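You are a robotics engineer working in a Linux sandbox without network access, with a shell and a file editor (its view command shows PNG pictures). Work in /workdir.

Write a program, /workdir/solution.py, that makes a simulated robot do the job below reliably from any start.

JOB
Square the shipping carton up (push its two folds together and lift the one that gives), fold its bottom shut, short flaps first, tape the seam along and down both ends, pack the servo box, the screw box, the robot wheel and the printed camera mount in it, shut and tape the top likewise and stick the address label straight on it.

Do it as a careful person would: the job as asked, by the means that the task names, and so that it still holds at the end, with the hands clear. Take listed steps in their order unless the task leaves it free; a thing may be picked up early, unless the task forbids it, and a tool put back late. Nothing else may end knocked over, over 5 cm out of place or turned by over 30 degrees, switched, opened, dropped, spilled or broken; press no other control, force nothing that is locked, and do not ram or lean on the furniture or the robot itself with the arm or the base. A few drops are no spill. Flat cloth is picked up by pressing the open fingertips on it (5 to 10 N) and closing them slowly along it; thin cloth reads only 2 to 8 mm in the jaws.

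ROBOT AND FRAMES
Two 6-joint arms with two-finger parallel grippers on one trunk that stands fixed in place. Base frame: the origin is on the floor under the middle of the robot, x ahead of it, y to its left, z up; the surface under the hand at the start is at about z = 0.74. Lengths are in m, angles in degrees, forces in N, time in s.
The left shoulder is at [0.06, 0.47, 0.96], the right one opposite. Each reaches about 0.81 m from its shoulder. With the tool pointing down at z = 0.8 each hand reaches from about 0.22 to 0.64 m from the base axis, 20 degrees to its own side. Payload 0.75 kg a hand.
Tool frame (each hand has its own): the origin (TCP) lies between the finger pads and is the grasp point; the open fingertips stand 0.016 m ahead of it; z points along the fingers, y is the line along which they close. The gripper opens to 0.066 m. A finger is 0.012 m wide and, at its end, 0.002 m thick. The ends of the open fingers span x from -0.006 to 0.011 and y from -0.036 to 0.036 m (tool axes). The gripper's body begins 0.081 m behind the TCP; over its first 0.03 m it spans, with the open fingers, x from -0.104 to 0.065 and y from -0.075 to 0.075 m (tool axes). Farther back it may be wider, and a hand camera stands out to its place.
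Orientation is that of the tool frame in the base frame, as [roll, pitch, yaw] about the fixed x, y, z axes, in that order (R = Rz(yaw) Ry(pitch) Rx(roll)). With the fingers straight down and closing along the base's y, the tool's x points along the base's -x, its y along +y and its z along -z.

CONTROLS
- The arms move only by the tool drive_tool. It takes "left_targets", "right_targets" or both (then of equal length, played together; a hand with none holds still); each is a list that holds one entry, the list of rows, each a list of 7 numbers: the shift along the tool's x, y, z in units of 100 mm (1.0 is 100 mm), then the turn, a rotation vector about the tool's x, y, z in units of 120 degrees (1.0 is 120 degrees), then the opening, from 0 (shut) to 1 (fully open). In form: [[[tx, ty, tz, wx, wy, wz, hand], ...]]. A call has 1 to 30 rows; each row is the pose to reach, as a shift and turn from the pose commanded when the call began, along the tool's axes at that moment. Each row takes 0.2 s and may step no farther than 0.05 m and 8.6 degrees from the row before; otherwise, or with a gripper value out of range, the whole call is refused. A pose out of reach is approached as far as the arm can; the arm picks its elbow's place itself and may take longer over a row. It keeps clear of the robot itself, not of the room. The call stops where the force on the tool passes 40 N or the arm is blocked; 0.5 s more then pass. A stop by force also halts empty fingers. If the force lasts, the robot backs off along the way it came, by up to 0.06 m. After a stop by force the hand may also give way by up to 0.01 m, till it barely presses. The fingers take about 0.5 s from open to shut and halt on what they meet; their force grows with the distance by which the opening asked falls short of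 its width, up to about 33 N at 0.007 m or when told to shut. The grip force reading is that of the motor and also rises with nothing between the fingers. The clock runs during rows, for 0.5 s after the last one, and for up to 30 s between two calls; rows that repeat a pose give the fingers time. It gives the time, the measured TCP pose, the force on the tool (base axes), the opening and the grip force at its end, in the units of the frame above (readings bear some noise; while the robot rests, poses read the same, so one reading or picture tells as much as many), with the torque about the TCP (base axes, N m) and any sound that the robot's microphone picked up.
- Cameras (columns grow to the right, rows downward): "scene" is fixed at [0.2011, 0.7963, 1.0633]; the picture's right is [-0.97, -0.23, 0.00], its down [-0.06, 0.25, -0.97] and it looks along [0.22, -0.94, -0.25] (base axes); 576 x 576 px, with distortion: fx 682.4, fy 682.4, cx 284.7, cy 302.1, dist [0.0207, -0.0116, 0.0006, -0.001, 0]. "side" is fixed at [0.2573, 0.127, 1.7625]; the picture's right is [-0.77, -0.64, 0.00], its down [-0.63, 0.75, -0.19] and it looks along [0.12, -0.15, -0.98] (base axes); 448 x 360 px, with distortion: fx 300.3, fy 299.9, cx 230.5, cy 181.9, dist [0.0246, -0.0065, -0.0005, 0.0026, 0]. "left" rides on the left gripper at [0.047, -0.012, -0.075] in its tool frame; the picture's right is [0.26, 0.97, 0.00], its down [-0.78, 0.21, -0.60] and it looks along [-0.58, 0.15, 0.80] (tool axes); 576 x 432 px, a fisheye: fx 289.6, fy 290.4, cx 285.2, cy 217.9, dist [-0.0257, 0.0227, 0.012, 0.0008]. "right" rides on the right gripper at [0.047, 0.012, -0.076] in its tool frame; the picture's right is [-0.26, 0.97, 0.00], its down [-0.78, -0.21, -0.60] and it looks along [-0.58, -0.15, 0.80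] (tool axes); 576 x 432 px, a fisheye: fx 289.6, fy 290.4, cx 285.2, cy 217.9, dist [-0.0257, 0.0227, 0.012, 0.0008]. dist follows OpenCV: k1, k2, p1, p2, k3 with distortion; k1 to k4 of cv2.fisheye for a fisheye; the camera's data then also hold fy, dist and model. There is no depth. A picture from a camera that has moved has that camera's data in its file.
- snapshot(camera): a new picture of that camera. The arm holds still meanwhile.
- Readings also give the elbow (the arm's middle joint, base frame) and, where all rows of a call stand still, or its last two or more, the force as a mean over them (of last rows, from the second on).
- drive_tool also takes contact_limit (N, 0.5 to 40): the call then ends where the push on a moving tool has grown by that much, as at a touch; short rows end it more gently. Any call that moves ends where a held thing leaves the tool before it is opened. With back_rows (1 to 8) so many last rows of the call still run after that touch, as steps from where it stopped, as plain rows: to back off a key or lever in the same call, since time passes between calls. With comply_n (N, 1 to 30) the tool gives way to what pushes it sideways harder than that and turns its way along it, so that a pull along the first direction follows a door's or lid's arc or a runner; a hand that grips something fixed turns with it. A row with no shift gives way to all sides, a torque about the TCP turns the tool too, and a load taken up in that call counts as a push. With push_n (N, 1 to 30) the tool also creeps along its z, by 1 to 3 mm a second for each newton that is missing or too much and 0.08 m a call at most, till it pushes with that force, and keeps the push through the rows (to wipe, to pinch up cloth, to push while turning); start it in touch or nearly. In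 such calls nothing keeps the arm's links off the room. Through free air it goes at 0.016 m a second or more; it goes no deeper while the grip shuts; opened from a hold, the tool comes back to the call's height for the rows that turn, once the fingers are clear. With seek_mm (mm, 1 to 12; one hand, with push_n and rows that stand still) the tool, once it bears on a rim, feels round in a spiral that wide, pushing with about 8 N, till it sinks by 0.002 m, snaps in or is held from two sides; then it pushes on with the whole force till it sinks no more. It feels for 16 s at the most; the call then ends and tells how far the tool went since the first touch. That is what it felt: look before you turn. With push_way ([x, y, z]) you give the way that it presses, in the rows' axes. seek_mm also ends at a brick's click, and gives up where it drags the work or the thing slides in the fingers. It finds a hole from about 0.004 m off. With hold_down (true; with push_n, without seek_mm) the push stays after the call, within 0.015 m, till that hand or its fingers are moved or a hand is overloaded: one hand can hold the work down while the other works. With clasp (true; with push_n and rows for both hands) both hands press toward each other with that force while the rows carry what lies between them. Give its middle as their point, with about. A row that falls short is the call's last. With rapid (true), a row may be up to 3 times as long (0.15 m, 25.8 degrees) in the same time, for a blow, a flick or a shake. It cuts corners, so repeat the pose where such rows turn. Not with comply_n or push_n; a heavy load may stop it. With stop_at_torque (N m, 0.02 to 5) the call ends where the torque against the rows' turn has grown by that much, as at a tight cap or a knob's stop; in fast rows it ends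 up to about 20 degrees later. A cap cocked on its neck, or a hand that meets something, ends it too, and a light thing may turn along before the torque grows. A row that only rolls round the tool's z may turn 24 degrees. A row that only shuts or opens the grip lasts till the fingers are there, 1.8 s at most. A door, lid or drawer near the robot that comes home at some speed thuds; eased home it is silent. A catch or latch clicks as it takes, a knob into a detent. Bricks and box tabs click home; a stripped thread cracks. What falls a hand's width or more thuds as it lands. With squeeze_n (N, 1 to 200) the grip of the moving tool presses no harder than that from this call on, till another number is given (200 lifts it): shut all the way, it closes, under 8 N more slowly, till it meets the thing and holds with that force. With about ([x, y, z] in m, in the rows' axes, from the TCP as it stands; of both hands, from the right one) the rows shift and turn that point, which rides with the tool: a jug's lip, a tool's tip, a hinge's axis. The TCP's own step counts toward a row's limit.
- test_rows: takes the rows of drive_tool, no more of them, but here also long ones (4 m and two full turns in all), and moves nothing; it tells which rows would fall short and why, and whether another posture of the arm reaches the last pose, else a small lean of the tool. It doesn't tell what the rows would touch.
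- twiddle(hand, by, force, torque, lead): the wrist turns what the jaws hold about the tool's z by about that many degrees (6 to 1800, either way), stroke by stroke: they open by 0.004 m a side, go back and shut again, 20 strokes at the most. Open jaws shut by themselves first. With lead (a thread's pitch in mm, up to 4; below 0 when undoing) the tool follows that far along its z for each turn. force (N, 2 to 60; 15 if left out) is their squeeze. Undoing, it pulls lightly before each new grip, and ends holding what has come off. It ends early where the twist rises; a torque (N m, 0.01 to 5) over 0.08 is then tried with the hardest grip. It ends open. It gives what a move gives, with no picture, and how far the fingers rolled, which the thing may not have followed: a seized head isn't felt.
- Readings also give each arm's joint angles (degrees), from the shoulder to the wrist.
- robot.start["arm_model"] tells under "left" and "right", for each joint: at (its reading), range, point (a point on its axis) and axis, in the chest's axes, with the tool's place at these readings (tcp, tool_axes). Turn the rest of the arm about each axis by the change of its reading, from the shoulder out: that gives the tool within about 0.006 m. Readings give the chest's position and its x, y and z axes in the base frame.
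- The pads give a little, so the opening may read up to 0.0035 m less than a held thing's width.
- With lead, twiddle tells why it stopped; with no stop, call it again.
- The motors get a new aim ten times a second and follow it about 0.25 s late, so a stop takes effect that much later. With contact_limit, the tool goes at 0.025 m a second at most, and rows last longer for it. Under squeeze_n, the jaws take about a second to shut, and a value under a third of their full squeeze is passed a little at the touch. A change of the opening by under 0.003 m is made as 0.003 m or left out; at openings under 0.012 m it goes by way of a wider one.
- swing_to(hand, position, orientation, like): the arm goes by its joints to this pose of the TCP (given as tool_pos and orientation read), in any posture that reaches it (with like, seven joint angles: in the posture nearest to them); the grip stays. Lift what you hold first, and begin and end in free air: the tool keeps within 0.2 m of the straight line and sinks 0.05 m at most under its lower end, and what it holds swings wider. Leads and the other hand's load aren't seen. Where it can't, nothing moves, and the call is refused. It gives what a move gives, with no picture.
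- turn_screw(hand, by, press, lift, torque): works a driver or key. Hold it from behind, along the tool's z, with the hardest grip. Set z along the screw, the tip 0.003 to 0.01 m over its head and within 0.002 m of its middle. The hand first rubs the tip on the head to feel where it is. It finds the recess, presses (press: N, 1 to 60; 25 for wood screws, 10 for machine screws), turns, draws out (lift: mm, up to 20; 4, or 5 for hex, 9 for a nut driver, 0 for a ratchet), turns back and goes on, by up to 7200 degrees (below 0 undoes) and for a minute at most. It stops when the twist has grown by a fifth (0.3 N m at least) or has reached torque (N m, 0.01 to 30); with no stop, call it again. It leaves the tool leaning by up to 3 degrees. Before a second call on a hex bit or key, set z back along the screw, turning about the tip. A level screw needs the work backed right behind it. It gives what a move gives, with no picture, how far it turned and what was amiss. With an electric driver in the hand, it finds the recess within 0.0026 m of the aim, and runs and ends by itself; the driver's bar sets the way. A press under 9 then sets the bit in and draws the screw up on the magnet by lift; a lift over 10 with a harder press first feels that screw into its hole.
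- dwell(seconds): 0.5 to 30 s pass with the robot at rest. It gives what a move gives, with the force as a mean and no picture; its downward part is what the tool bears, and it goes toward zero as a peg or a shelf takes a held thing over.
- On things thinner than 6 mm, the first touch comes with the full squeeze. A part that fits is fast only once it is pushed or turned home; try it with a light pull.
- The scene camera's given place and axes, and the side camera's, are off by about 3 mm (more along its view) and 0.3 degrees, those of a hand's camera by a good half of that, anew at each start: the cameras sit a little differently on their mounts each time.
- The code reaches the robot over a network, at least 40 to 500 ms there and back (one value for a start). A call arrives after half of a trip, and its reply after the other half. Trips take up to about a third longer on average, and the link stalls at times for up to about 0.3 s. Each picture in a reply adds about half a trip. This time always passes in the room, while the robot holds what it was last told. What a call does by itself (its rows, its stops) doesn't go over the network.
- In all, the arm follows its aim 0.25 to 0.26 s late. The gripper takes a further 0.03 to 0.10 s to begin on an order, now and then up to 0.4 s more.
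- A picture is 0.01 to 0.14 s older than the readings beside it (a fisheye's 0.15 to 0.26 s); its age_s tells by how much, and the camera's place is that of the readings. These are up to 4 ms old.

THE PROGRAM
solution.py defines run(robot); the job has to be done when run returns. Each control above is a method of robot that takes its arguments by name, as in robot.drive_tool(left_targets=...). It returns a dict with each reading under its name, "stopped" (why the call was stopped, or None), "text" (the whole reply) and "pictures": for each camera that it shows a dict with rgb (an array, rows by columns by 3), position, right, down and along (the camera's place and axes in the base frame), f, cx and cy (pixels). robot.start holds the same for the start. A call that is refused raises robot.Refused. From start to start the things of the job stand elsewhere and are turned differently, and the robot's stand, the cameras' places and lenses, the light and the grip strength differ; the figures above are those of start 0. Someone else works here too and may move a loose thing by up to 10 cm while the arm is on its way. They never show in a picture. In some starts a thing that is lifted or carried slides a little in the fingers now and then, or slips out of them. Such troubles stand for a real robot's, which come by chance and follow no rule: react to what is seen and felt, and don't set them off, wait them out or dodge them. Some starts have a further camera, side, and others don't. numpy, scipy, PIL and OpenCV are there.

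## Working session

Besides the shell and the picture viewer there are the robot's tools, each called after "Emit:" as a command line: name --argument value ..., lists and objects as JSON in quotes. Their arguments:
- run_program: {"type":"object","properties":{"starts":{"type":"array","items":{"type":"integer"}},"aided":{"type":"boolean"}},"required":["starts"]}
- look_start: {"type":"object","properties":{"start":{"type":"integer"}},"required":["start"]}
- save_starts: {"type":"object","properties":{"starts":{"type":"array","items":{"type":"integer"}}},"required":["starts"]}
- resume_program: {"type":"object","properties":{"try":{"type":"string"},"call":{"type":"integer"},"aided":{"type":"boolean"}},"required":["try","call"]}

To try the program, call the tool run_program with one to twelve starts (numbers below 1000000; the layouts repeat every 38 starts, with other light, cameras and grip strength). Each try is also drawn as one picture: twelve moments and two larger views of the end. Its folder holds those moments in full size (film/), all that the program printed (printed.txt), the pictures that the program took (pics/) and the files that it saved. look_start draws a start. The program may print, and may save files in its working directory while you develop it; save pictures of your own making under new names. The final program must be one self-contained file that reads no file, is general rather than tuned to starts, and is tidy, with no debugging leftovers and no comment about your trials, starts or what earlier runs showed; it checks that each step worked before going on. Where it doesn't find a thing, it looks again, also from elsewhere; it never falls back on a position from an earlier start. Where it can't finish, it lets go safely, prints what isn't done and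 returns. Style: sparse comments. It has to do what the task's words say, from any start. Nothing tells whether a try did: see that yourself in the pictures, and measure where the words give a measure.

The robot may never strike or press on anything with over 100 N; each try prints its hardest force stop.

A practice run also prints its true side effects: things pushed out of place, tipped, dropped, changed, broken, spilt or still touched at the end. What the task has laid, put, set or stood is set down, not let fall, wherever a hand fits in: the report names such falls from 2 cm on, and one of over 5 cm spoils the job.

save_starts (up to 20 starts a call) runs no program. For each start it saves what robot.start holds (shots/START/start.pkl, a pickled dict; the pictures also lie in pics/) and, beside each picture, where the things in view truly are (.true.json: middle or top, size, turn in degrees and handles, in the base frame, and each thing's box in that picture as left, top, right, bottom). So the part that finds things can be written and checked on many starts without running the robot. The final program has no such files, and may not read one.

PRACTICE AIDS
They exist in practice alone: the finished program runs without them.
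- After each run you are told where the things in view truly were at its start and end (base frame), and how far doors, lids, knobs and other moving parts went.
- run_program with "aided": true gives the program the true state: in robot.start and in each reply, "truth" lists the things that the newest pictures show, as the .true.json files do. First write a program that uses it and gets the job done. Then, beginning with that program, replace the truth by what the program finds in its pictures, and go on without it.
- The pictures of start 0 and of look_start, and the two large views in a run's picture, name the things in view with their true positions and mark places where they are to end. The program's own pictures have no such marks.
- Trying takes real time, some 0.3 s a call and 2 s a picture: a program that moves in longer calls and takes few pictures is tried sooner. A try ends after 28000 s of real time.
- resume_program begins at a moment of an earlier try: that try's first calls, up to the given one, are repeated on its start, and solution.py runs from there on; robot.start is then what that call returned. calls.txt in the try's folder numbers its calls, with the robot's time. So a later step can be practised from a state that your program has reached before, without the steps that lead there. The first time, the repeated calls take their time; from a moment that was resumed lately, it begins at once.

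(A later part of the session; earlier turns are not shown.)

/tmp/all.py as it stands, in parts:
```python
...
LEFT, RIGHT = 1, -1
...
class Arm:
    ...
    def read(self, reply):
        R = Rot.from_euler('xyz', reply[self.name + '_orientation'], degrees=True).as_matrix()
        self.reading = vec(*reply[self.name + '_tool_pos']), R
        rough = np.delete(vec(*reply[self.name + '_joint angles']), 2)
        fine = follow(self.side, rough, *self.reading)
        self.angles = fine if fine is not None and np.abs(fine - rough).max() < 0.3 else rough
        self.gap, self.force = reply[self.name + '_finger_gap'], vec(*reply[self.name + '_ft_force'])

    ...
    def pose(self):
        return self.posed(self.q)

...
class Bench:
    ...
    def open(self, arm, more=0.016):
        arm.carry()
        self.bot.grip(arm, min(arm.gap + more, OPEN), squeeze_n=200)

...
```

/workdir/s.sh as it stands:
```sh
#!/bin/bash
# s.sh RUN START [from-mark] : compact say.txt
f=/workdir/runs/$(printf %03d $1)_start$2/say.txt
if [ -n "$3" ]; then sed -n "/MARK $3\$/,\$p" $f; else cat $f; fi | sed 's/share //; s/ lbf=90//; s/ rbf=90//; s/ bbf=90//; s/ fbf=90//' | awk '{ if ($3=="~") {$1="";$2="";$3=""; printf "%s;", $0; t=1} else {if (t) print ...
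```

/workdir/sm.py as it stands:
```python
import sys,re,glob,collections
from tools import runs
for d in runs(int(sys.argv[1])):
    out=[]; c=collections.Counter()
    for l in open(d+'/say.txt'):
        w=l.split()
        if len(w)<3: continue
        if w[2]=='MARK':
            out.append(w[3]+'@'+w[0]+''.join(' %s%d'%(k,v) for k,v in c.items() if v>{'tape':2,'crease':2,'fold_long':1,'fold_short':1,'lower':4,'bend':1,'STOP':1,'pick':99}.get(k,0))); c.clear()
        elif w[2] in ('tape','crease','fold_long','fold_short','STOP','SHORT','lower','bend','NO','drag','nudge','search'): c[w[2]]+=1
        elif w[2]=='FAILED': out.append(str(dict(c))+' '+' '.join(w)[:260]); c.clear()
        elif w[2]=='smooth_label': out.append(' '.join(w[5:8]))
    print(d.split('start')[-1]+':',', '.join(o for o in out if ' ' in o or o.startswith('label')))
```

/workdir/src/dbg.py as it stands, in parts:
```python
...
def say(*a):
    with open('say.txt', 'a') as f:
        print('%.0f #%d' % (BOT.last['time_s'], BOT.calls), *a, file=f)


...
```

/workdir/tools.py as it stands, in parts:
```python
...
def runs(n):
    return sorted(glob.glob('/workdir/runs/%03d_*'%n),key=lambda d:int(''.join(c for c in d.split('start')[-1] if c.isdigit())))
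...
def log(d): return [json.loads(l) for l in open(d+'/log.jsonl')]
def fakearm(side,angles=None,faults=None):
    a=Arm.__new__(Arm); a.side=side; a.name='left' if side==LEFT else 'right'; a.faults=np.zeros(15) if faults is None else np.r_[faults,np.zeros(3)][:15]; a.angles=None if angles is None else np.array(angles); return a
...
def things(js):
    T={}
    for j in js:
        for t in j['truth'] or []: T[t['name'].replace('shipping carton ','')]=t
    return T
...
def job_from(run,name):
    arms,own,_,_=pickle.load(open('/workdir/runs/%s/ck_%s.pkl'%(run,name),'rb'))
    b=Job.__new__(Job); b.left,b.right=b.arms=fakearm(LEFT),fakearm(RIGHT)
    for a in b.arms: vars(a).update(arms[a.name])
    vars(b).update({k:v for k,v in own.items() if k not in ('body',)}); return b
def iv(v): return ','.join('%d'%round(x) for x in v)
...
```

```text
truly, at the end (base frame, m): shipping carton middle [0.427, -0.139, 0.792], turned -97.0 degrees; servo box middle [0.312, -0.152, 0.76], turned -95.0 degrees; shipping carton inside top [0.351, -0.13, 0.748], turned -97.0 degrees; screw box middle [0.386, -0.158, 0.762], turned -94.0 degrees; robot wheel middle [0.388, -0.092, 0.758], turned -174.0 degrees; printed camera mount middle [0.318, -0.085, 0.765], turned 176.0 degrees; address label middle [0.319, -0.132, 0.845], turned 173.0 degrees; shipping carton right top flap middle [0.341, -0.201, 0.839], turned to 90.0 degrees (shut 90.0, open 0.0); shipping carton right wall middle [0.338, -0.239, 0.792], turned to 87.6 degrees (shut 90.0, open 0.0); shipping carton back top flap middle [0.311, -0.132, 0.843], turned to 90.2 degrees (shut 90.0, open 0.0); shipping carton front top flap middle [0.389, -0.135, 0.843], turned to 90.3 degrees (shut 90.0, open 0.0); red tape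 gun middle [0.44, -0.473, 0.769], turned 13.0 degrees; shipping carton back wall middle [0.274, -0.127, 0.792], turned to 92.4 degrees (shut 90.0, open 0.0); shipping carton left top flap middle [0.36, -0.065, 0.838], turned to 91.5 degrees (shut 90.0, open 0.0); shipping carton back bottom flap middle [0.311, -0.132, 0.742], turned to 90.0 degrees (shut 90.0, open 0.0); shipping carton front bottom flap middle [0.389, -0.135, 0.742], turned to 90.0 degrees (shut 90.0, open 0.0)
truly, parts that move: shipping carton left wall turns from 90 (shut) to 0 (open) degrees: 2 at the start, 2 to 135 on the way, 87.6 at the end; shipping carton left bottom flap turns from 90 (shut) to 0 (open) degrees: 0 at the start, 0 to 155.4 on the way, 89.7 at the end; shipping carton front bottom flap turns from 90 (shut) to 0 (open) degrees: 0 at the start, 0 to 90.3 on the way, 90 at the end; shipping carton left top flap turns from 90 (shut) to 0 (open) degrees: 0 at the start, 0 to 156.2 on the way, 91.5 at the end; shipping carton front top flap turns from 90 (shut) to 0 (open) degrees: 0 at the start, -74.4 to 90.3 on the way, 90.3 at the end; shipping carton back wall turns from 90 (shut) to 0 (open) degrees: 178 at the start, 45 to 178 on the way, 92.4 at the end; shipping carton back bottom flap turns from 90 (shut) to 0 (open) degrees: 0 at the start, -11.1 to 90.3 on the way, 90 at the end; shipping carton back top flap turns from 90 (shut) to 0 (open) degrees: 0 at the start, -56.9 to 90.3 on the way, 90.2 at the end

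start 11: the program ran to its end; ended at 1453 s after 871 calls; force stops 0; side effects: none; picture: runs/080_start11/film.png
truly, at the start (base frame, m): shipping carton middle [0.403, -0.086, 0.742], turned -68.0 degrees; servo box middle [0.33, 0.103, 0.754], turned -75.0 degrees; shipping carton inside top [0.361, -0.102, 0.818], turned -68.0 degrees; screw box middle [0.505, 0.148, 0.756], turned 91.0 degrees; robot wheel middle [0.503, 0.279, 0.751], turned -98.0 degrees; printed camera mount middle [0.432, 0.201, 0.757], turned -119.0 degrees; address label middle [0.585, 0.095, 0.815], turned -98.0 degrees; shipping carton left bottom flap middle [0.313, -0.089, 0.748], turned to 0.0 degrees (shut 90.0, open 0.0); shipping carton front bottom flap middle [0.32, -0.118, 0.742], turned to 0.0 degrees (shut 90.0, open 0.0); shipping carton left wall middle [0.392, -0.058, 0.748], turned to 2.0 degrees (shut 90.0, open 0.0); shipping carton back bottom flap middle [0.376, -0.258, 0.751], turned to 0.0 degrees (shut 90.0, open 0.0); shipping carton back wall middle [0.458, -0.225, 0.751], turned to 178.0 degrees (shut 90.0, open 0.0); shipping carton right bottom flap middle [0.39, -0.284, 0.744], turned to -0.0 degrees (shut 90.0, open 0.0); shipping carton left top flap middle [0.471, -0.026, 0.748], turned to 0.0 degrees (shut 90.0, open 0.0); shipping carton front top flap middle [0.485, -0.053, 0.742], turned to 0.0 degrees (shut 90.0, open 0.0); shipping carton right wall middle [0.469, -0.253, 0.744], turned to 2.0 degrees (shut 90.0, open 0.0)
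truly, at the end (base frame, m): shipping carton middle [0.336, -0.17, 0.792], turned 103.0 degrees; servo box middle [0.444, -0.134, 0.76], turned 101.0 degrees; shipping carton inside top [0.411, -0.152, 0.748], turned 103.0 degrees; screw box middle [0.374, -0.149, 0.762], turned -77.0 degrees; robot wheel middle [0.388, -0.203, 0.758], turned -53.0 degrees; printed camera mount middle [0.456, -0.184, 0.765], turned 11.0 degrees; address label middle [0.585, 0.095, 0.815], turned -98.0 degrees; shipping carton front top flap middle [0.316, -0.175, 0.875], turned to -33.3 degrees (shut 90.0, open 0.0); shipping carton right top flap middle [0.395, -0.086, 0.836], turned to 95.4 degrees (shut 90.0, open 0.0); shipping carton left top flap middle [0.427, -0.22, 0.838], turned to 91.9 degrees (shut 90.0, open 0.0); shipping carton right wall middle [0.387, -0.049, 0.792], turned to 90.6 degrees (shut 90.0, open 0.0); shipping carton back top flap middle [0.505, -0.132, 0.876], turned to -30.6 degrees (shut 90.0, open 0.0); shipping carton left wall middle [0.436, -0.257, 0.792], turned to 90.6 degrees (shut 90.0, open 0.0); shipping carton right bottom flap middle [0.395, -0.086, 0.745], turned to 89.7 degrees (shut 90.0, open 0.0); shipping carton back wall middle [0.486, -0.137, 0.792], turned to 89.4 degrees (shut 90.0, open 0.0); shipping carton front bottom flap middle [0.373, -0.161, 0.742], turned to 90.0 degrees (shut 90.0, open 0.0)
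truly, parts that move: shipping carton left bottom flap turns from 90 (shut) to 0 (open) degrees: 0 at the start, 0 to 151.7 on the way, 89.7 at the end; shipping carton front bottom flap turns from 90 (shut) to 0 (open) degrees: 0 at the start, 0 to 90.3 on the way, 90 at the end; shipping carton left wall turns from 90 (shut) to 0 (open) degrees: 2 at the start, 2 to 135 on the way, 90.6 at the end; shipping carton back bottom flap turns from 90 (shut) to 0 (open) degrees: 0 at the start, -10.4 to 90.3 on the way, 90 at the end; shipping carton back wall turns from 90 (shut) to 0 (open) degrees: 178 at the start, 45 to 178 on the way, 89.4 at the end; shipping carton right bottom flap turns from 90 (shut) to 0 (open) degrees: -0 at the start, -0 to 153.1 on the way, 89.7 at the end; shipping carton left top flap turns from 90 (shut) to 0 (open) degrees: 0 at the start, 0 to 163.1 on the way, 91.9 at the end; shipping carton front top flap turns from 90 (shut) to 0 (open) degrees: 0 at the start, -67.6 to 3.8 on the way, -33.3 at the end
FAILED Failed('the right hand cannot reach [ 0.56 -0.1   0.97]')

start 13: the program ran to its end; ended at 1103 s after 773 calls; force stops 0; side effects: none; picture: runs/080_start13/film.png
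truly, at the start (base frame, m): servo box middle [0.344, 0.164, 0.754], turned 112.0 degrees; shipping carton inside top [0.504, -0.169, 0.818], turned -101.0 degrees; screw box middle [0.359, -0.121, 0.756], turned -132.0 degrees; robot wheel middle [0.486, 0.039, 0.751], turned 176.0 degrees; printed camera mount middle [0.486, 0.199, 0.757], turned 42.0 degrees; address label middle [0.59, 0.05, 0.815], turned -90.0 degrees; shipping carton back bottom flap middle [0.431, -0.307, 0.751], turned to 0.0 degrees (shut 90.0, open 0.0); shipping carton front bottom flap middle [0.461, -0.16, 0.742], turned to 0.0 degrees (shut 90.0, open 0.0); shipping carton left bottom flap middle [0.47, -0.131, 0.748], turned to 0.0 degrees (shut 90.0, open 0.0); shipping carton right bottom flap middle [0.429, -0.337, 0.744], turned to -0.0 degrees (shut 90.0, open 0.0); shipping carton back wall middle [0.518, -0.325, 0.751], turned to 178.0 degrees (shut 90.0, open 0.0); shipping carton left wall middle [0.554, -0.148, 0.748], turned to 2.0 degrees (shut 90.0, open 0.0); shipping carton right wall middle [0.512, -0.354, 0.744], turned to 2.0 degrees (shut 90.0, open 0.0); shipping carton back top flap middle [0.605, -0.342, 0.751], turned to 0.0 degrees (shut 90.0, open 0.0); shipping carton left top flap middle [0.637, -0.165, 0.748], turned to 0.0 degrees (shut 90.0, open 0.0); shipping carton front top flap middle [0.635, -0.195, 0.742], turned to 0.0 degrees (shut 90.0, open 0.0)
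truly, at the end (base frame, m): shipping carton middle [0.341, -0.146, 0.792], turned 95.0 degrees; servo box middle [0.45, -0.113, 0.76], turned -83.0 degrees; shipping carton inside top [0.418, -0.139, 0.748], turned 95.0 degrees; screw box middle [0.379, -0.124, 0.762], turned -81.0 degrees; robot wheel middle [0.386, -0.182, 0.758], turned -147.0 degrees; printed camera mount middle [0.455, -0.166, 0.765], turned 10.0 degrees; address label middle [0.59, 0.05, 0.815], turned -90.0 degrees; shipping carton front top flap middle [0.319, -0.148, 0.874], turned to -35.6 degrees (shut 90.0, open 0.0); shipping carton right top flap middle [0.413, -0.067, 0.842], turned to 85.8 degrees (shut 90.0, open 0.0); shipping carton left top flap middle [0.423, -0.205, 0.841], turned to 87.5 degrees (shut 90.0, open 0.0); shipping carton right wall middle [0.408, -0.03, 0.792], turned to 87.7 degrees (shut 90.0, open 0.0); shipping carton back top flap middle [0.514, -0.124, 0.875], turned to -32.6 degrees (shut 90.0, open 0.0); shipping carton left wall middle [0.428, -0.242, 0.792], turned to 87.7 degrees (shut 90.0, open 0.0); shipping carton right bottom flap middle [0.413, -0.067, 0.745], turned to 89.8 degrees (shut 90.0, open 0.0); shipping carton back wall middle [0.494, -0.126, 0.792], turned to 92.3 degrees (shut 90.0, open 0.0); shipping carton front bottom flap middle [0.379, -0.142, 0.742], turned to 90.1 degrees (shut 90.0, open 0.0)
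truly, parts that move: shipping carton back bottom flap turns from 90 (shut) to 0 (open) degrees: 0 at the start, -7.2 to 90.3 on the way, 90.1 at the end; shipping carton front bottom flap turns from 90 (shut) to 0 (open) degrees: 0 at the start, 0 to 90.3 on the way, 90.1 at the end; shipping carton left bottom flap turns from 90 (shut) to 0 (open) degrees: 0 at the start, 0 to 155.2 on the way, 89.8 at the end; shipping carton right bottom flap turns from 90 (shut) to 0 (open) degrees: -0 at the start, -0 to 154.4 on the way, 89.8 at the end; shipping carton back wall turns from 90 (shut) to 0 (open) degrees: 178 at the start, 45 to 178 on the way, 92.3 at the end; shipping carton left wall turns from 90 (shut) to 0 (open) degrees: 2 at the start, 2 to 135 on the way, 87.7 at the end; shipping carton right wall turns from 90 (shut) to 0 (open) degrees: 2 at the start, 2 to 135 on the way, 87.7 at the end; shipping carton back top flap turns from 90 (shut) to 0 (open) degrees: 0 at the start, -58.9 to 7.7 on the way, -32.6 at the end
FAILED Failed('the right hand cannot reach [ 0.59 -0.11  0.97]')

start 14: the program ran to its end; ended at 1455 s after 951 calls; force stops 0; side effects: none; picture: runs/080_start14/film.png
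truly, at the start (base frame, m): shipping carton middle [0.38, -0.055, 0.742], turned -115.0 degrees; servo box middle [0.303, 0.132, 0.754], turned -3.0 degrees; shipping carton inside top [0.34, -0.036, 0.818], turned -115.0 degrees; screw box middle [0.38, 0.188, 0.756], turned 91.0 degrees; robot wheel middle [0.335, 0.305, 0.751], turned 148.0 degrees; printed camera mount middle [0.423, 0.353, 0.757], turned 35.0 degrees; address label middle [0.504, 0.213, 0.815], turned -90.0 degrees; shipping carton left wall middle [0.393, -0.028, 0.748], turned to 2.0 degrees (shut 90.0, open 0.0); shipping carton left bottom flap middle [0.316, 0.008, 0.748], turned to 0.0 degrees (shut 90.0, open 0.0); shipping carton front bottom flap middle [0.3, -0.018, 0.742], turned to 0.0 degrees (shut 90.0, open 0.0); shipping carton left top flap middle [0.47, -0.064, 0.748], turned to 0.0 degrees (shut 90.0, open 0.0); shipping carton back wall middle [0.317, -0.191, 0.751], turned to 178.0 degrees (shut 90.0, open 0.0); shipping carton front top flap middle [0.461, -0.093, 0.742], turned to 0.0 degrees (shut 90.0, open 0.0); shipping carton back bottom flap middle [0.236, -0.153, 0.751], turned to 0.0 degrees (shut 90.0, open 0.0); shipping carton right wall middle [0.304, -0.219, 0.744], turned to 2.0 degrees (shut 90.0, open 0.0); shipping carton back top flap middle [0.397, -0.229, 0.751], turned to 0.0 degrees (shut 90.0, open 0.0)
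truly, at the end (base frame, m): shipping carton middle [0.426, -0.143, 0.792], turned -95.0 degrees; servo box middle [0.312, -0.169, 0.761], turned 80.0 degrees; shipping carton inside top [0.349, -0.137, 0.748], turned -95.0 degrees; screw box middle [0.383, -0.156, 0.762], turned 84.0 degrees; robot wheel middle [0.386, -0.098, 0.758], turned -49.0 degrees; address label middle [0.317, -0.131, 0.845], turned 176.0 degrees; shipping carton right top flap middle [0.345, -0.202, 0.839], turned to 89.9 degrees (shut 90.0, open 0.0); shipping carton right wall middle [0.34, -0.24, 0.792], turned to 92.3 degrees (shut 90.0, open 0.0); shipping carton back top flap middle [0.311, -0.128, 0.843], turned to 90.2 degrees (shut 90.0, open 0.0); shipping carton front top flap middle [0.388, -0.14, 0.843], turned to 90.1 degrees (shut 90.0, open 0.0); red tape gun middle [0.462, -0.342, 0.769], turned 15.0 degrees; shipping carton back wall middle [0.273, -0.124, 0.792], turned to 87.7 degrees (shut 90.0, open 0.0); shipping carton left top flap middle [0.353, -0.065, 0.839], turned to 90.3 degrees (shut 90.0, open 0.0); label feeder middle [0.53, 0.213, 0.777], turned -90.0 degrees; shipping carton back bottom flap middle [0.311, -0.128, 0.742], turned to 90.0 degrees (shut 90.0, open 0.0); shipping carton front bottom flap middle [0.388, -0.14, 0.742], turned to 90.0 degrees (shut 90.0, open 0.0)
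truly, parts that move: shipping carton left wall turns from 90 (shut) to 0 (open) degrees: 2 at the start, 2 to 135 on the way, 92.3 at the end; shipping carton left bottom flap turns from 90 (shut) to 0 (open) degrees: 0 at the start, 0 to 160.2 on the way, 89.7 at the end; shipping carton front bottom flap turns from 90 (shut) to 0 (open) degrees: 0 at the start, 0 to 90.3 on the way, 90 at the end; shipping carton left top flap turns from 90 (shut) to 0 (open) degrees: 0 at the start, 0 to 151.4 on the way, 90.3 at the end; shipping carton back wall turns from 90 (shut) to 0 (open) degrees: 178 at the start, 45 to 178 on the way, 87.7 at the end; shipping carton front top flap turns from 90 (shut) to 0 (open) degrees: 0 at the start, -72.8 to 90.3 on the way, 90.1 at the end; shipping carton back bottom flap turns from 90 (shut) to 0 (open) degrees: 0 at the start, -10 to 90.4 on the way, 90 at the end; shipping carton right wall turns from 90 (shut) to 0 (open) degrees: 2 at the start, 2 to 135 on the way, 92.3 at the end

start 17: the program ran to its end; ended at 1149 s after 780 calls; force stops 1, the hardest at 52 N; side effects: none; picture: runs/080_start17/film.png
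truly, at the start (base frame, m): shipping carton middle [0.395, -0.251, 0.742], turned -68.0 degrees; servo box middle [0.463, 0.083, 0.754], turned -160.0 degrees; shipping carton inside top [0.354, -0.267, 0.818], turned -68.0 degrees; screw box middle [0.345, 0.14, 0.756], turned 8.0 degrees; robot wheel middle [0.361, 0.029, 0.751], turned 130.0 degrees; printed camera mount middle [0.45, 0.169, 0.757], turned 88.0 degrees; address label middle [0.617, 0.03, 0.815], turned -106.0 degrees; shipping carton left wall middle [0.384, -0.223, 0.748], turned to 2.0 degrees (shut 90.0, open 0.0); shipping carton left bottom flap middle [0.305, -0.254, 0.748], turned to 0.0 degrees (shut 90.0, open 0.0); shipping carton front bottom flap middle [0.312, -0.284, 0.742], turned to 0.0 degrees (shut 90.0, open 0.0); shipping carton left top flap middle [0.463, -0.191, 0.748], turned to 0.0 degrees (shut 90.0, open 0.0); shipping carton front top flap middle [0.477, -0.218, 0.742], turned to 0.0 degrees (shut 90.0, open 0.0); shipping carton back wall middle [0.451, -0.39, 0.751], turned to 178.0 degrees (shut 90.0, open 0.0); shipping carton back bottom flap middle [0.368, -0.423, 0.751], turned to 0.0 degrees (shut 90.0, open 0.0); shipping carton back top flap middle [0.533, -0.357, 0.751], turned to 0.0 degrees (shut 90.0, open 0.0); shipping carton right wall middle [0.462, -0.418, 0.744], turned to 2.0 degrees (shut 90.0, open 0.0)
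truly, at the end (base frame, m): shipping carton middle [0.343, -0.145, 0.792], turned 105.0 degrees; servo box middle [0.446, -0.079, 0.761], turned -78.0 degrees; shipping carton inside top [0.417, -0.125, 0.748], turned 105.0 degrees; screw box middle [0.374, -0.094, 0.763], turned -77.0 degrees; robot wheel middle [0.395, -0.18, 0.758], turned 96.0 degrees; printed camera mount middle [0.457, -0.141, 0.763], turned 13.0 degrees; address label middle [0.617, 0.03, 0.815], turned -106.0 degrees; shipping carton front top flap middle [0.323, -0.15, 0.875], turned to -32.8 degrees (shut 90.0, open 0.0); shipping carton right top flap middle [0.399, -0.061, 0.843], turned to 84.8 degrees (shut 90.0, open 0.0); shipping carton left top flap middle [0.437, -0.194, 0.841], turned to 86.8 degrees (shut 90.0, open 0.0); shipping carton back top flap middle [0.513, -0.105, 0.875], turned to -32.2 degrees (shut 90.0, open 0.0); shipping carton right wall middle [0.391, -0.024, 0.792], turned to 91.7 degrees (shut 90.0, open 0.0); shipping carton left wall middle [0.445, -0.231, 0.792], turned to 91.7 degrees (shut 90.0, open 0.0); shipping carton back wall middle [0.493, -0.11, 0.792], turned to 88.3 degrees (shut 90.0, open 0.0); shipping carton right bottom flap middle [0.399, -0.062, 0.745], turned to 89.7 degrees (shut 90.0, open 0.0); shipping carton front bottom flap middle [0.38, -0.135, 0.742], turned to 90.0 degrees (shut 90.0, open 0.0)
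truly, parts that move: shipping carton left wall turns from 90 (shut) to 0 (open) degrees: 2 at the start, 2 to 135 on the way, 91.7 at the end; shipping carton left bottom flap turns from 90 (shut) to 0 (open) degrees: 0 at the start, 0 to 153.9 on the way, 89.7 at the end; shipping carton front bottom flap turns from 90 (shut) to 0 (open) degrees: 0 at the start, 0 to 90.3 on the way, 90 at the end; shipping carton left top flap turns from 90 (shut) to 0 (open) degrees: 0 at the start, 0 to 156.1 on the way, 86.8 at the end; shipping carton front top flap turns from 90 (shut) to 0 (open) degrees: 0 at the start, -68.2 to 1.7 on the way, -32.8 at the end; shipping carton back wall turns from 90 (shut) to 0 (open) degrees: 178 at the start, 45 to 178 on the way, 88.3 at the end; shipping carton back bottom flap turns from 90 (shut) to 0 (open) degrees: 0 at the start, -11.6 to 90.4 on the way, 90 at the end; shipping carton back top flap turns from 90 (shut) to 0 (open) degrees: 0 at the start, -58.1 to 4.3 on the way, -32.2 at the end
FAILED Failed('the right hand cannot reach [ 0.58 -0.09  0.97]')

start 19: the program ran to its end; ended at 1538 s after 1015 calls; force stops 0; side effects: order label is still touched; order label does not stay where it was left; picture: runs/080_start19/film.png
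truly, at the start (base frame, m): shipping carton middle [0.379, -0.149, 0.742], turned -71.0 degrees; servo box middle [0.355, 0.28, 0.754], turned -16.0 degrees; shipping carton inside top [0.336, -0.163, 0.818], turned -71.0 degrees; screw box middle [0.456, 0.256, 0.756], turned 38.0 degrees; robot wheel middle [0.385, 0.101, 0.751], turned -160.0 degrees; printed camera mount middle [0.301, 0.058, 0.757], turned -16.0 degrees; address label middle [0.577, 0.081, 0.815], turned -73.0 degrees; shipping carton left wall middle [0.369, -0.12, 0.748], turned to 2.0 degrees (shut 90.0, open 0.0); shipping carton left bottom flap middle [0.288, -0.148, 0.748], turned to 0.0 degrees (shut 90.0, open 0.0); shipping carton left top flap middle [0.449, -0.092, 0.748], turned to 0.0 degrees (shut 90.0, open 0.0); shipping carton front bottom flap middle [0.295, -0.178, 0.742], turned to 0.0 degrees (shut 90.0, open 0.0); shipping carton front top flap middle [0.462, -0.12, 0.742], turned to 0.0 degrees (shut 90.0, open 0.0); shipping carton back wall middle [0.428, -0.29, 0.751], turned to 178.0 degrees (shut 90.0, open 0.0); shipping carton back bottom flap middle [0.344, -0.32, 0.751], turned to 0.0 degrees (shut 90.0, open 0.0); shipping carton back top flap middle [0.512, -0.261, 0.751], turned to 0.0 degrees (shut 90.0, open 0.0); shipping carton right wall middle [0.438, -0.319, 0.744], turned to 2.0 degrees (shut 90.0, open 0.0)
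truly, at the end (base frame, m): shipping carton middle [0.429, -0.144, 0.792], turned -94.0 degrees; servo box middle [0.318, -0.157, 0.76], turned -89.0 degrees; shipping carton inside top [0.352, -0.139, 0.748], turned -94.0 degrees; screw box middle [0.392, -0.159, 0.762], turned 88.0 degrees; robot wheel middle [0.388, -0.099, 0.758], turned 20.0 degrees; printed camera mount middle [0.318, -0.101, 0.765], turned -4.0 degrees; address label middle [0.517, 0.173, 0.973], turned 115.0 degrees; shipping carton right top flap middle [0.346, -0.209, 0.839], turned to 90.0 degrees (shut 90.0, open 0.0); label feeder middle [0.602, 0.089, 0.777], turned -73.0 degrees; shipping carton right wall middle [0.344, -0.247, 0.792], turned to 88.5 degrees (shut 90.0, open 0.0); shipping carton back top flap middle [0.313, -0.139, 0.843], turned to 90.2 degrees (shut 90.0, open 0.0); shipping carton front top flap middle [0.391, -0.141, 0.843], turned to 90.3 degrees (shut 90.0, open 0.0); shipping carton left top flap middle [0.358, -0.072, 0.839], turned to 90.0 degrees (shut 90.0, open 0.0); shipping carton left wall middle [0.36, -0.034, 0.792], turned to 88.5 degrees (shut 90.0, open 0.0); shipping carton back wall middle [0.275, -0.137, 0.792], turned to 91.5 degrees (shut 90.0, open 0.0); red tape gun middle [0.434, -0.541, 0.769], turned 17.0 degrees
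truly, parts that move: shipping carton left wall turns from 90 (shut) to 0 (open) degrees: 2 at the start, 2 to 135 on the way, 88.5 at the end; shipping carton left bottom flap turns from 90 (shut) to 0 (open) degrees: 0 at the start, 0 to 149.3 on the way, 89.7 at the end; shipping carton left top flap turns from 90 (shut) to 0 (open) degrees: 0 at the start, 0 to 146 on the way, 90 at the end; shipping carton front bottom flap turns from 90 (shut) to 0 (open) degrees: 0 at the start, 0 to 90.3 on the way, 90 at the end; shipping carton front top flap turns from 90 (shut) to 0 (open) degrees: 0 at the start, -72.8 to 90.3 on the way, 90.3 at the end; shipping carton back wall turns from 90 (shut) to 0 (open) degrees: 178 at the start, 45 to 178 on the way, 91.5 at the end; shipping carton back bottom flap turns from 90 (shut) to 0 (open) degrees: 0 at the start, -11.7 to 90.3 on the way, 90 at the end; shipping carton back top flap turns from 90 (shut) to 0 (open) degrees: 0 at the start, -58.4 to 90.3 on the way, 90.2 at the end
FAILED Failed('the label is not on its feeder')

start 20: the program ran to its end; ended at 1281 s after 759 calls; force stops 0; side effects: none; picture: runs/080_start20/film.png
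truly, at the start (base frame, m): shipping carton middle [0.421, -0.193, 0.742], turned -77.0 degrees; servo box middle [0.458, -0.003, 0.754], turned 11.0 degrees; shipping carton inside top [0.377, -0.203, 0.818], turned -77.0 degrees; screw box middle [0.35, 0.072, 0.756], turned 76.0 degrees; robot wheel middle [0.432, 0.198, 0.751], turned 63.0 degrees; printed camera mount middle [0.315, 0.166, 0.757], turned 75.0 degrees; address label middle [0.601, 0.02, 0.815], turned -78.0 degrees; shipping carton back wall middle [0.456, -0.338, 0.751], turned to 178.0 degrees (shut 90.0, open 0.0); shipping carton left wall middle [0.414, -0.163, 0.748], turned to 2.0 degrees (shut 90.0, open 0.0); shipping carton back bottom flap middle [0.369, -0.359, 0.751], turned to 0.0 degrees (shut 90.0, open 0.0); shipping carton back top flap middle [0.542, -0.318, 0.751], turned to 0.0 degrees (shut 90.0, open 0.0); shipping carton right wall middle [0.463, -0.368, 0.744], turned to 2.0 degrees (shut 90.0, open 0.0); shipping carton front bottom flap middle [0.334, -0.213, 0.742], turned to 0.0 degrees (shut 90.0, open 0.0); shipping carton front top flap middle [0.507, -0.172, 0.742], turned to 0.0 degrees (shut 90.0, open 0.0); shipping carton left bottom flap middle [0.331, -0.183, 0.748], turned to 0.0 degrees (shut 90.0, open 0.0); shipping carton left top flap middle [0.496, -0.144, 0.748], turned to 0.0 degrees (shut 90.0, open 0.0)
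truly, at the end (base frame, m): shipping carton middle [0.348, -0.142, 0.792], turned 103.0 degrees; servo box middle [0.45, -0.084, 0.761], turned -80.0 degrees; shipping carton inside top [0.423, -0.124, 0.748], turned 103.0 degrees; screw box middle [0.385, -0.112, 0.762], turned 101.0 degrees; robot wheel middle [0.4, -0.172, 0.758], turned -59.0 degrees; printed camera mount middle [0.466, -0.154, 0.765], turned -167.0 degrees; address label middle [0.601, 0.02, 0.815], turned -78.0 degrees; shipping carton front top flap middle [0.326, -0.147, 0.873], turned to -37.4 degrees (shut 90.0, open 0.0); shipping carton right top flap middle [0.407, -0.061, 0.84], turned to 88.3 degrees (shut 90.0, open 0.0); shipping carton left top flap middle [0.441, -0.194, 0.838], turned to 91.9 degrees (shut 90.0, open 0.0); shipping carton back top flap middle [0.521, -0.108, 0.874], turned to -36.3 degrees (shut 90.0, open 0.0); shipping carton right wall middle [0.4, -0.023, 0.792], turned to 92.3 degrees (shut 90.0, open 0.0); shipping carton left wall middle [0.448, -0.231, 0.792], turned to 92.3 degrees (shut 90.0, open 0.0); shipping carton back wall middle [0.499, -0.113, 0.792], turned to 87.7 degrees (shut 90.0, open 0.0); shipping carton right bottom flap middle [0.407, -0.061, 0.745], turned to 89.7 degrees (shut 90.0, open 0.0); shipping carton front bottom flap middle [0.385, -0.133, 0.742], turned to 90.0 degrees (shut 90.0, open 0.0)
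truly, parts that move: shipping carton back wall turns from 90 (shut) to 0 (open) degrees: 178 at the start, 45 to 178 on the way, 87.7 at the end; shipping carton left wall turns from 90 (shut) to 0 (open) degrees: 2 at the start, 2 to 135 on the way, 92.3 at the end; shipping carton back bottom flap turns from 90 (shut) to 0 (open) degrees: 0 at the start, -8.2 to 90.4 on the way, 90 at the end; shipping carton back top flap turns from 90 (shut) to 0 (open) degrees: 0 at the start, -65.2 to 5.9 on the way, -36.3 at the end; shipping carton right wall turns from 90 (shut) to 0 (open) degrees: 2 at the start, 2 to 135 on the way, 92.3 at the end; shipping carton front bottom flap turns from 90 (shut) to 0 (open) degrees: 0 at the start, 0 to 90.4 on the way, 90 at the end; shipping carton front top flap turns from 90 (shut) to 0 (open) degrees: 0 at the start, -69 to 3.1 on the way, -37.4 at the end; shipping carton left bottom flap turns from 90 (shut) to 0 (open) degrees: 0 at the start, 0 to 159.6 on the way, 89.7 at the end
FAILED Failed('the right hand cannot reach [ 0.59 -0.08  0.97]')
```

```bash
cd /workdir; python3 sm.py 80 | sed 's/line 2200, in new//g; s/line [0-9]*, in //g' | awk -F'FAILED' '{print $1 "FAILED" $2}' | cut -c1-330; for s in 45 48 19; do W=150 ./s.sh 80 $s sealed2 | head -4; done
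```

```text
3: square@135 drag1, folded2@1003 crease3, 5,-31,2 yaw 2, label@1325FAILED
9: square@160 drag1 STOP8 bend2, folded@287 crease3, sealed@644 tape4, folded2@1149 STOP3, 6,-31,2 yaw 0, label@1460FAILED
11: sealed@689 tape4, {'fold_short': 1, 'crease': 6, 'STOP': 2} 1401 #838 FAILED Failed('the right hand cannot reach [ 0.56 -0.1 0.97]') fold_long bend_long travel route, {} 1418 #849 
13: square@216 drag2 bend2, folded@340 crease3, {'fold_short': 1, 'crease': 2} 1050 #734 FAILED Failed('the right hand cannot reach [ 0.59 -0.12 0.97]') fold_long bend_long travel route, {} 1068 #748 
14: square@146 drag1, folded@307 STOP4 crease4, folded2@1110 crease4, -2,-33,2 yaw 1, label@1442FAILED
17: square@134 drag1, folded@242 STOP2, sealed@495 SHORT1, {'lower': 2, 'STOP': 1} 791 #550 FAILED Failed('something slipped out of the left hand') _moved move play went, {'fold_short': 1, 'crease': 3} 1100 #747 
19: folded@284 crease4, sealed@608 tape3, folded2@1178 crease3, {} 1455 #958 FAILED Failed('the left hand cannot reach [ 0.35 -0.09 0.92]')  lay_label travel route, {} 1490 #977 
20: square@197 drag1 bend2, folded@320 STOP3, {'fold_short': 1, 'STOP': 1, 'crease': 3} 1224 #726 FAILED Failed('the right hand cannot reach [ 0.59 -0.08 0.97]') fold_long bend_long travel route, {} 1243 #737 
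45: square@251 drag1, folded@372 STOP3, {} 1481 #936 FAILED Failed('the left hand cannot reach [ 0.35 -0.09 0.92]')  lay_label travel route, {} 1517 #955 
48: square@138 drag2, folded@289 crease4 STOP2, folded2@1092 crease5, {'tape': 1, 'STOP': 1} 1174 #818 FAILED Failed('something slipped out of the right hand') _moved move play went, {} 1446 #1005 
50: square@314 drag1 bend5, folded@431 STOP3, {'lower': 3, 'STOP': 1} 1121 #751 FAILED Failed('something slipped out of the right hand') _moved move play went, {'fold_short': 1, 'STOP': 1, 'crease': 2} 1278 #851 
62: {'drag': 7} 215 #105 FAILED Failed('the flat carton could not be brought within reach'), {'drag': 7} 426 #206 
1443 #919 MARK sealed2
1475 #933 take_label 0 label -254,151,32 yaw -62 [0.846, 0.905]
1481 #936 FAILED Failed('the left hand cannot reach [ 0.35 -0.09 0.92]') line 2200, in new line 2016, in lay_label line 490, in travel line 486, in ro
1481 #936 MARK failed_label
1417 #991 MARK sealed2
1442 #1003 take_label -30 label -167,128,38 yaw -79 [0.852, 0.909]
1446 #1005 FAILED Failed('the left hand cannot reach [ 0.35 -0.1 0.92]') line 2200, in new line 2016, in lay_label line 490, in travel line 486, in ro
1446 #1005 MARK failed_label
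1420 #942 MARK sealed2
1449 #955 take_label -15 label -223,167,33 yaw -69 [0.847, 0.906]
1455 #958 FAILED Failed('the left hand cannot reach [ 0.35 -0.09 0.92]') line 2200, in new line 2016, in lay_label line 490, in travel line 486, in ro
1455 #958 MARK failed_label
```

```bash
cd /workdir && for s in 11 13 17 20 50 14; do echo "== $s"; sed -n '/MARK tipped/,/FAILED Failed(.the right hand cannot\|MARK folded2/p' runs/080_start$s/say.txt | awk '$3=="fit"{split($4,a,","); printf "%s,%s,%s ", a[1],a[2],a[3]} $3~/^(crease|fold_short|lower|fold_long)$/{printf "%s ", substr($3,1,2) substr($3,6,2)} $3=="MARK"{printf "[%s] ", $4}'; echo; done; W=150 ./s.sh 80 50 | head -22
```

```text
== 11
[tipped] 418,-134,-82 375,-139,-81 [upright] 408,-139,-78 407,-139,-78 410,-137,-78 410,-138,-77 lo 411,-137,-78 411,-137,-77 lo 410,-137,-78 411,-137,-77 lo 406,-139,-79 406,-139,-79 lo 407,-139,-79 [packed] fosh 408,-138,-77 cre cre 407,-144,-77 cre cre 405,-144,-77 cre 407,-148,-76 cre 411,-152,-76 
== 13
[tipped] 430,-139,-82 386,-142,-80 [upright] 420,-137,-80 419,-137,-81 lo 422,-136,-80 423,-137,-81 lo 423,-136,-81 423,-136,-80 lo 418,-139,-82 418,-139,-82 lo 422,-138,-82 421,-140,-82 [packed] fosh 420,-137,-82 cre cre 419,-141,-85 
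== 17
[tipped] 424,-132,-83 379,-137,-82 [upright] 413,-135,-79 412,-135,-79 lo 418,-137,-77 418,-137,-77 lo 418,-136,-77 [failed_packed] 418,-136,-77 418,-137,-76 lo 414,-137,-78 413,-139,-78 413,-138,-78 lo 414,-137,-78 [packed] fosh 415,-137,-77 cre cre 413,-138,-77 cre 418,-136,-77 
== 20
[tipped] 424,-133,-83 376,-137,-82 [upright] 414,-133,-80 416,-129,-80 416,-129,-80 lo 419,-128,-80 419,-128,-80 lo 419,-128,-80 419,-128,-80 lo 418,-129,-80 418,-129,-80 lo 421,-128,-80 [packed] fosh 421,-128,-80 cre cre 419,-129,-78 cre 423,-126,-77 
== 50
[tipped] 426,-132,-83 379,-138,-82 [upright] 411,-133,-82 411,-133,-82 lo 412,-134,-82 412,-133,-81 lo 412,-134,-82 412,-134,-82 lo 408,-136,-82 408,-136,-83 [failed_packed] 408,-136,-83 lo 411,-136,-82 [packed] fosh 410,-136,-82 cre cre 407,-137,-80 
== 14
[tipped] 402,-131,-83 360,-131,-83 [upright] 372,-130,-84 372,-129,-84 lo 374,-129,-85 375,-128,-85 lo 374,-129,-85 374,-128,-85 lo 371,-130,-86 371,-130,-86 lo 377,-131,-85 [packed] fosh 377,-130,-85 cre cre 375,-131,-84 cre cre 375,-133,-82 folo 377,-131,-81 [folded2] 
20 #14 MARK survey
34 #20 pick l screw False (0, 90) 325,-1,84 320,0,756
34 #20 shift l screw False (0, 90) 325,-1,84 320,0,756
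49 #33 pick l screw True (0, 90) 324,0,83 318,-1,797
57 #37 shift l screw True (0, 90) 330,180,0 324,180,756
69 #49 pick l servo True (0, 90) 356,70,-7 352,72,794
77 #54 shift l servo True (0, 90) 450,180,0 448,180,754
81 #57 fit 423,-157,-90 0.96 (420,-156,742 -90) lw=2
90 #61 drag
92 #64 fit 406,-150,-89 0.96 (403,-149,742 -89) lw=2
123 #90 bend
127 #93 fit 408,-148,-89,2 0.98 (405,-146,742 -89) lw=2
130 #96 fit 408,-148,-89 0.96 (405,-146,742 -89) lw=2
177 #125 bend
181 #128 fit 401,-163,-86,2 0.96 (398,-161,742 -86) lw=2
184 #131 fit 402,-163,-86 0.95 (398,-161,742 -86) lw=2
215 #157 bend
219 #160 fit 402,-161,-86,2 0.97 (399,-159,742 -86) lw=2
222 #163 fit 403,-161,-87 0.96 (399,-159,742 -86) lw=2
252 #188 bend
257 #191 fit 403,-161,-86,2 0.97 (401,-159,742 -86) lw=2
260 #194 fit 404,-161,-86 0.96 (401,-159,742 -86) lw=2
```

```bash
cd /workdir && python3 - <<'EOF'
from tools import *
for d in runs(80):
    b=job_from(d.split('/')[-1],'survey'); o=[d[-2:],'site',iv(b.site[:2]*1000),'front %d'%(b.front*1000)]
    L=open(d+'/say.txt').read().split('\n')
    for i,l in enumerate(L):
        if ' stand ' in l:
            f=[x for x in L[:i] if ' fit ' in x]
            o+=['|',f[-2].split()[3],'->',f[-1].split()[3]]
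    print(*o)
EOF
W=140 ./s.sh 80 62 | awk '$3!="fit" || 1' | sed -n '1,16p;58,200p' | cut -c1-120 | awk 'NR<=16 || /FAILED|MARK|bend|stand|STOP/' | head -50
```

```text
t3 site 350,-140 front 225 | 384,-123,-90,94 -> 354,-119,-81,75,2,1,-1,3 | 371,-136,-82,94 -> 354,-140,-81,92,2,-1,0,2
t9 site 350,-140 front 225 | 402,-132,-81,90 -> 356,-137,-82,88,5,1,-4,2 | 396,-136,-84,96 -> 350,-144,-82,93,2,4,0,2
11 site 375,-140 front 275 | 405,-124,-90,88 -> 374,-124,-82,79,1,1,1,1 | 418,-134,-82,92 -> 375,-139,-81,89,1,2,4,1
13 site 380,-140 front 280 | 432,-122,-89,89 -> 380,-122,-81,79,1,-1,-5,1 | 430,-139,-82,99 -> 386,-142,-80,92,1,4,1,-1
14 site 350,-140 front 225 | 410,-117,-93,94 -> 353,-117,-82,77,2,0,-1,3 | 402,-131,-83,89 -> 360,-131,-83,88,1,-1,-1,3
17 site 375,-140 front 275 | 425,-127,-79,89 -> 380,-128,-82,83,1,1,-2,1 | 424,-132,-83,92 -> 379,-137,-82,89,3,0,-1,0
19 site 350,-140 front 229 | 393,-130,-83,88 -> 347,-127,-82,79,1,1,-6,2 | 405,-142,-82,97 -> 358,-148,-81,92,1,1,0,0
20 site 375,-140 front 275 | 431,-124,-82,88 -> 380,-122,-82,78,3,0,-2,1 | 424,-133,-83,91 -> 376,-137,-82,87,0,0,-3,1
45 site 350,-140 front 225 | 369,-138,-85,89 -> 336,-140,-79,82,0,1,-1,2 | 393,-135,-84,86 -> 352,-141,-82,92,0,7,0,3
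48 site 350,-140 front 225 | 370,-125,-97,81 -> 355,-121,-81,76,3,-1,-1,3 | 393,-132,-82,89 -> 350,-138,-82,89,3,2,-2,-1
50 site 380,-140 front 280 | 435,-125,-88,90 -> 378,-123,-83,79,1,0,0,2 | 426,-132,-83,99 -> 379,-138,-82,88,2,6,1,-1
62 site 350,-235 front 225 | 541,-200,-83,92 -> 506,-196,-68,86,-1,-1,6,-1
19 #14 MARK survey
48 #30 pick l servo True (0, 90) 320,-38,38 325,-38,795
56 #34 shift l servo True (0, 90) 275,160,0 284,162,754
60 #37 fit 423,-224,-92 0.90 (431,-221,742 -92) lw=2
72 #41 drag
76 #44 fit 360,-250,-91 0.90 (368,-248,742 -91) lw=2
83 #47 fit 361,-250,-91 0.91 (368,-248,742 -91) lw=2
95 #51 drag
99 #54 fit 339,-267,-91 0.82 (347,-264,742 -91) lw=2
106 #57 fit 339,-266,-91 0.87 (347,-264,742 -91) lw=2
118 #61 drag
122 #64 fit 323,-268,-80 0.86 (331,-265,742 -80) lw=2
129 #67 fit 324,-267,-80 0.88 (331,-265,742 -80) lw=2
141 #71 drag
146 #74 fit 334,-268,-80 0.85 (342,-265,742 -81) lw=2
152 #77 fit 334,-267,-81 0.86 (342,-265,742 -81) lw=2
636 #307 FAILED Failed('the flat carton could not be brought within reach')
872 #427 bend
876 #430 MARK square
895 #440 STOP stopped in row 1 (left hand): the force on the tool passed its limit at 42 N (the readings
898 #444 stand (435,-216,866 -68) lw=85
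898 #444 MARK stood
898 #444 FAILED Failed('the left hand cannot reach [ 0.45 -0.1 1.04]') line 2200, in new line 1553, in fold_short line 4
898 #444 MARK failed_folded
943 #473 FAILED Failed('the left hand cannot reach [ 0.44 -0.1 1.04]') line 2200, in new line 1553, in fold_short line 4
988 #502 FAILED Failed('the left hand cannot reach [ 0.44 -0.1 1.04]') line 2200, in new line 1553, in fold_short line 4
1034 #531 FAILED Failed('the left hand cannot reach [ 0.44 -0.1 1.04]') line 2200, in new line 1553, in fold_short line 
```

```bash
cd /workdir && grep -E " fit |bend|FAILED" runs/080_start62/say.txt | awk '{ if ($3=="fit") printf "%s ", $4; else printf "[%s] ", $3}' | tr ' ' '\n' | awk 'NR%2==1 || /\[/' | tr '\n' ' '; echo; python3 - <<'EOF'
from tools import *
d='runs/080_start62'
for j in log(d):
    if 398<=j['n']<=430 and not j['pic']:
        T=things([j]); c=T.get('shipping carton'); l=fakearm(LEFT,j['left']['angles'],j['left']['faults']); r=fakearm(RIGHT,j['right']['angles'],j['right']['faults'])
        print(j['n'],c and iv(np.r_[np.array(c['centre'])*1000,c['yaw']]),T.get('left wall',{}).get('now'),'L',iv(l.pose[0]*1000),iv(np.array(j['left']['short'])*1000),'R',iv(r.pose[0]*1000),iv(np.array(j['right']['short'])*1000))
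EOF
```

```text
423,-224,-92 361,-250,-91 339,-266,-91 324,-267,-80 334,-267,-81 335,-267,-81 335,-267,-81 [FAILED] 334,-267,-81 335,-267,-81 335,-267,-81 335,-267,-80 335,-267,-81 335,-267,-80 334,-267,-81 [FAILED] 335,-267,-80 335,-268,-81 335,-267,-80 335,-267,-81 335,-267,-80 335,-267,-80 335,-267,-80 [FAILED] 335,-267,-81 332,-268,-80 331,-269,-81 331,-269,-81 331,-268,-80 328,-269,-78 [bend] 541,-200,-83,92 [FAILED] [FAILED] [FAILED] [FAILED] 
398 337,-267,742,-80 2.0 L 306,-139,769 -1,-2,0 R 378,-543,775 1,2,-2
399 337,-267,742,-80 2.0 L 306,-140,770 -1,-1,0 R 379,-540,772 -1,-1,1
400 337,-267,742,-80 2.0 L 308,-144,755 -2,3,-6 R 378,-539,753 1,-2,-2
401 337,-267,742,-80 2.0 L 308,-144,755 -3,3,-6 R 377,-535,758 1,-2,3
402 337,-267,742,-80 2.0 L 308,-144,755 -3,3,-6 R 379,-538,762 -2,1,-1
403 337,-267,742,-80 2.0 L 308,-144,755 -3,3,-6 R 377,-537,761 1,0,0
404 337,-267,742,-80 2.0 L 308,-145,756 -3,4,-6 R 380,-536,762 -2,-1,-1
405 338,-267,742,-80 2.0 L 311,-153,755 -4,-1,-1 R 376,-528,761 1,-1,0
406 338,-268,742,-80 2.0 L 311,-154,755 -4,0,-2 R 376,-528,762 0,-1,-1
407 338,-268,742,-80 2.0 L 311,-154,756 -4,0,-2 R 376,-527,762 0,-1,-1
408 338,-268,742,-80 2.0 L 311,-154,755 -4,0,-1 R 376,-527,762 1,-1,-1
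409 337,-268,743,-80 3.2 L 312,-154,755 -4,0,-1 R 373,-527,768 3,-1,1
410 337,-268,746,-80 3.2 L 312,-154,755 -4,0,-1 R 374,-527,778 1,0,0
411 337,-268,743,-80 6.2 L 312,-154,755 -4,0,-1 R 374,-526,778 2,-1,0
412 337,-267,742,-80 8.4 L 312,-155,756 -4,1,-2 R 374,-525,779 2,-1,0
413 337,-267,742,-80 8.4 L 311,-154,756 -4,0,-2 R 373,-525,779 3,-2,0
414 337,-267,742,-80 10.3 L 311,-154,756 -4,0,-2 R 373,-525,784 3,-1,1
415 337,-267,742,-80 13.5 L 311,-154,756 -4,0,-2 R 373,-523,792 2,-1,2
416 338,-267,742,-80 18.4 L 311,-154,756 -4,0,-2 R 374,-519,804 1,-1,1
417 338,-267,742,-80 24.3 L 312,-155,755 -4,1,-1 R 373,-514,818 0,0,-1
418 338,-268,742,-80 30.3 L 311,-154,756 -4,0,-2 R 372,-507,832 0,1,-1
419 338,-268,742,-80 37.4 L 311,-154,756 -4,0,-2 R 370,-497,848 0,4,-1
420 338,-268,742,-80 47.1 L 311,-155,755 -4,1,-1 R 367,-481,867 0,6,-4
421 338,-269,742,-80 59.5 L 311,-154,756 -4,0,-2 R 364,-457,886 -2,7,-8
422 339,-269,743,-79 74.4 L 312,-154,755 -4,0,-1 R 359,-423,902 -2,2,-13
423 339,-269,743,-79 85.4 L 312,-154,755 -4,0,-2 R 355,-396,907 -4,5,-13
424 348,-306,818,-79 135.0 L 321,-224,905 -2,-3,6 R 356,-395,906 -4,4,-13
425 349,-306,819,-80 135.0 L 322,-225,905 -2,-2,6 R 357,-396,906 -5,5,-12
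426 343,-271,742,-80 86.7 L 307,-154,761 1,0,-3 R 357,-395,907 -6,4,-14
427 343,-271,742,-80 83.6 L 304,-124,838 -2,0,0 R 363,-445,975 -2,0,-1
428 343,-271,742,-80 83.6 L 269,-102,1032 0,0,-5 R 223,-350,1053 -1,1,1
```

```bash
cd /workdir && python3 - <<'EOF'
from tools import *
d='runs/080_start62'
for j in log(d):
    if 427<=j['n']<=444:
        T=things([j]); c=T.get('shipping carton'); l=fakearm(LEFT,j['left']['angles'],j['left']['faults']); r=fakearm(RIGHT,j['right']['angles'],j['right']['faults'])
        print(j['n'],j['t'],j['pic'],c and iv(np.r_[np.array(c['centre'])*1000,c['yaw']]),'L',iv(l.pose[0]*1000),iv(np.array(j['left']['short'])*1000),'R',iv(r.pose[0]*1000))
EOF
grep -A3 " bend" runs/080_start62/say.txt | cut -c1-150
```

```text
427 871.6 [] 343,-271,742,-80 L 304,-124,838 -2,0,0 R 363,-445,975
428 875.8 [] 343,-271,742,-80 L 269,-102,1032 0,0,-5 R 223,-350,1053
429 875.8 ['left'] 343,-271,742,-80 L 269,-102,1032 0,0,-5 R 223,-350,1053
430 875.8 ['right'] 343,-271,742,-80 L 269,-102,1032 0,0,-5 R 223,-350,1053
431 878.5 [] 343,-271,742,-80 L 270,-103,1033 -1,1,-6 R 299,-357,1049
432 882.2 [] 343,-271,742,-80 L 171,-262,927 2,2,-1 R 299,-357,1049
433 883.1 [] 343,-271,742,-80 L 171,-263,896 1,3,0 R 299,-357,1049
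434 884.2 [] 343,-271,742,-80 L 174,-260,894 -2,0,1 R 299,-357,1049
435 885.1 [] 343,-271,742,-80 L 174,-258,895 -2,-2,0 R 299,-357,1049
436 886.5 [] 343,-271,742,-80 L 216,-250,894 -2,-3,2 R 299,-357,1050
437 887.8 [] 343,-271,742,-81 L 216,-252,908 -3,-1,-13 R 300,-357,1050
438 892.7 [] 346,-230,862,-84 L 450,-148,1019 -32,-16,-38 R 300,-357,1050
439 893.8 [] 346,-231,861,-84 L 449,-148,1018 -32,-17,-37 R 300,-357,1050
440 894.8 [] 360,-238,858,-72 L 445,-151,1023 -28,-14,-42 R 300,-357,1050
441 895.9 [] 405,-226,866,-68 L 417,-139,1046 -3,2,-12 R 300,-357,1050
442 898.3 [] 435,-216,866,-68 L 276,-89,1098 2,-1,-11 R 235,-334,1122
443 898.3 ['left'] 435,-216,866,-68 L 276,-89,1098 2,-1,-11 R 235,-334,1122
444 898.3 ['right'] 435,-216,866,-68 L 276,-89,1098 2,-1,-11 R 235,-334,1122
872 #427 bend
876 #430 fit 335,-274,-79,84 share 0.83 (343,-271,742 -80) lw=84
876 #430 MARK square
895 #440 STOP stopped in row 1 (left hand): the force on the tool passed its limit at 42 N (the readings
```

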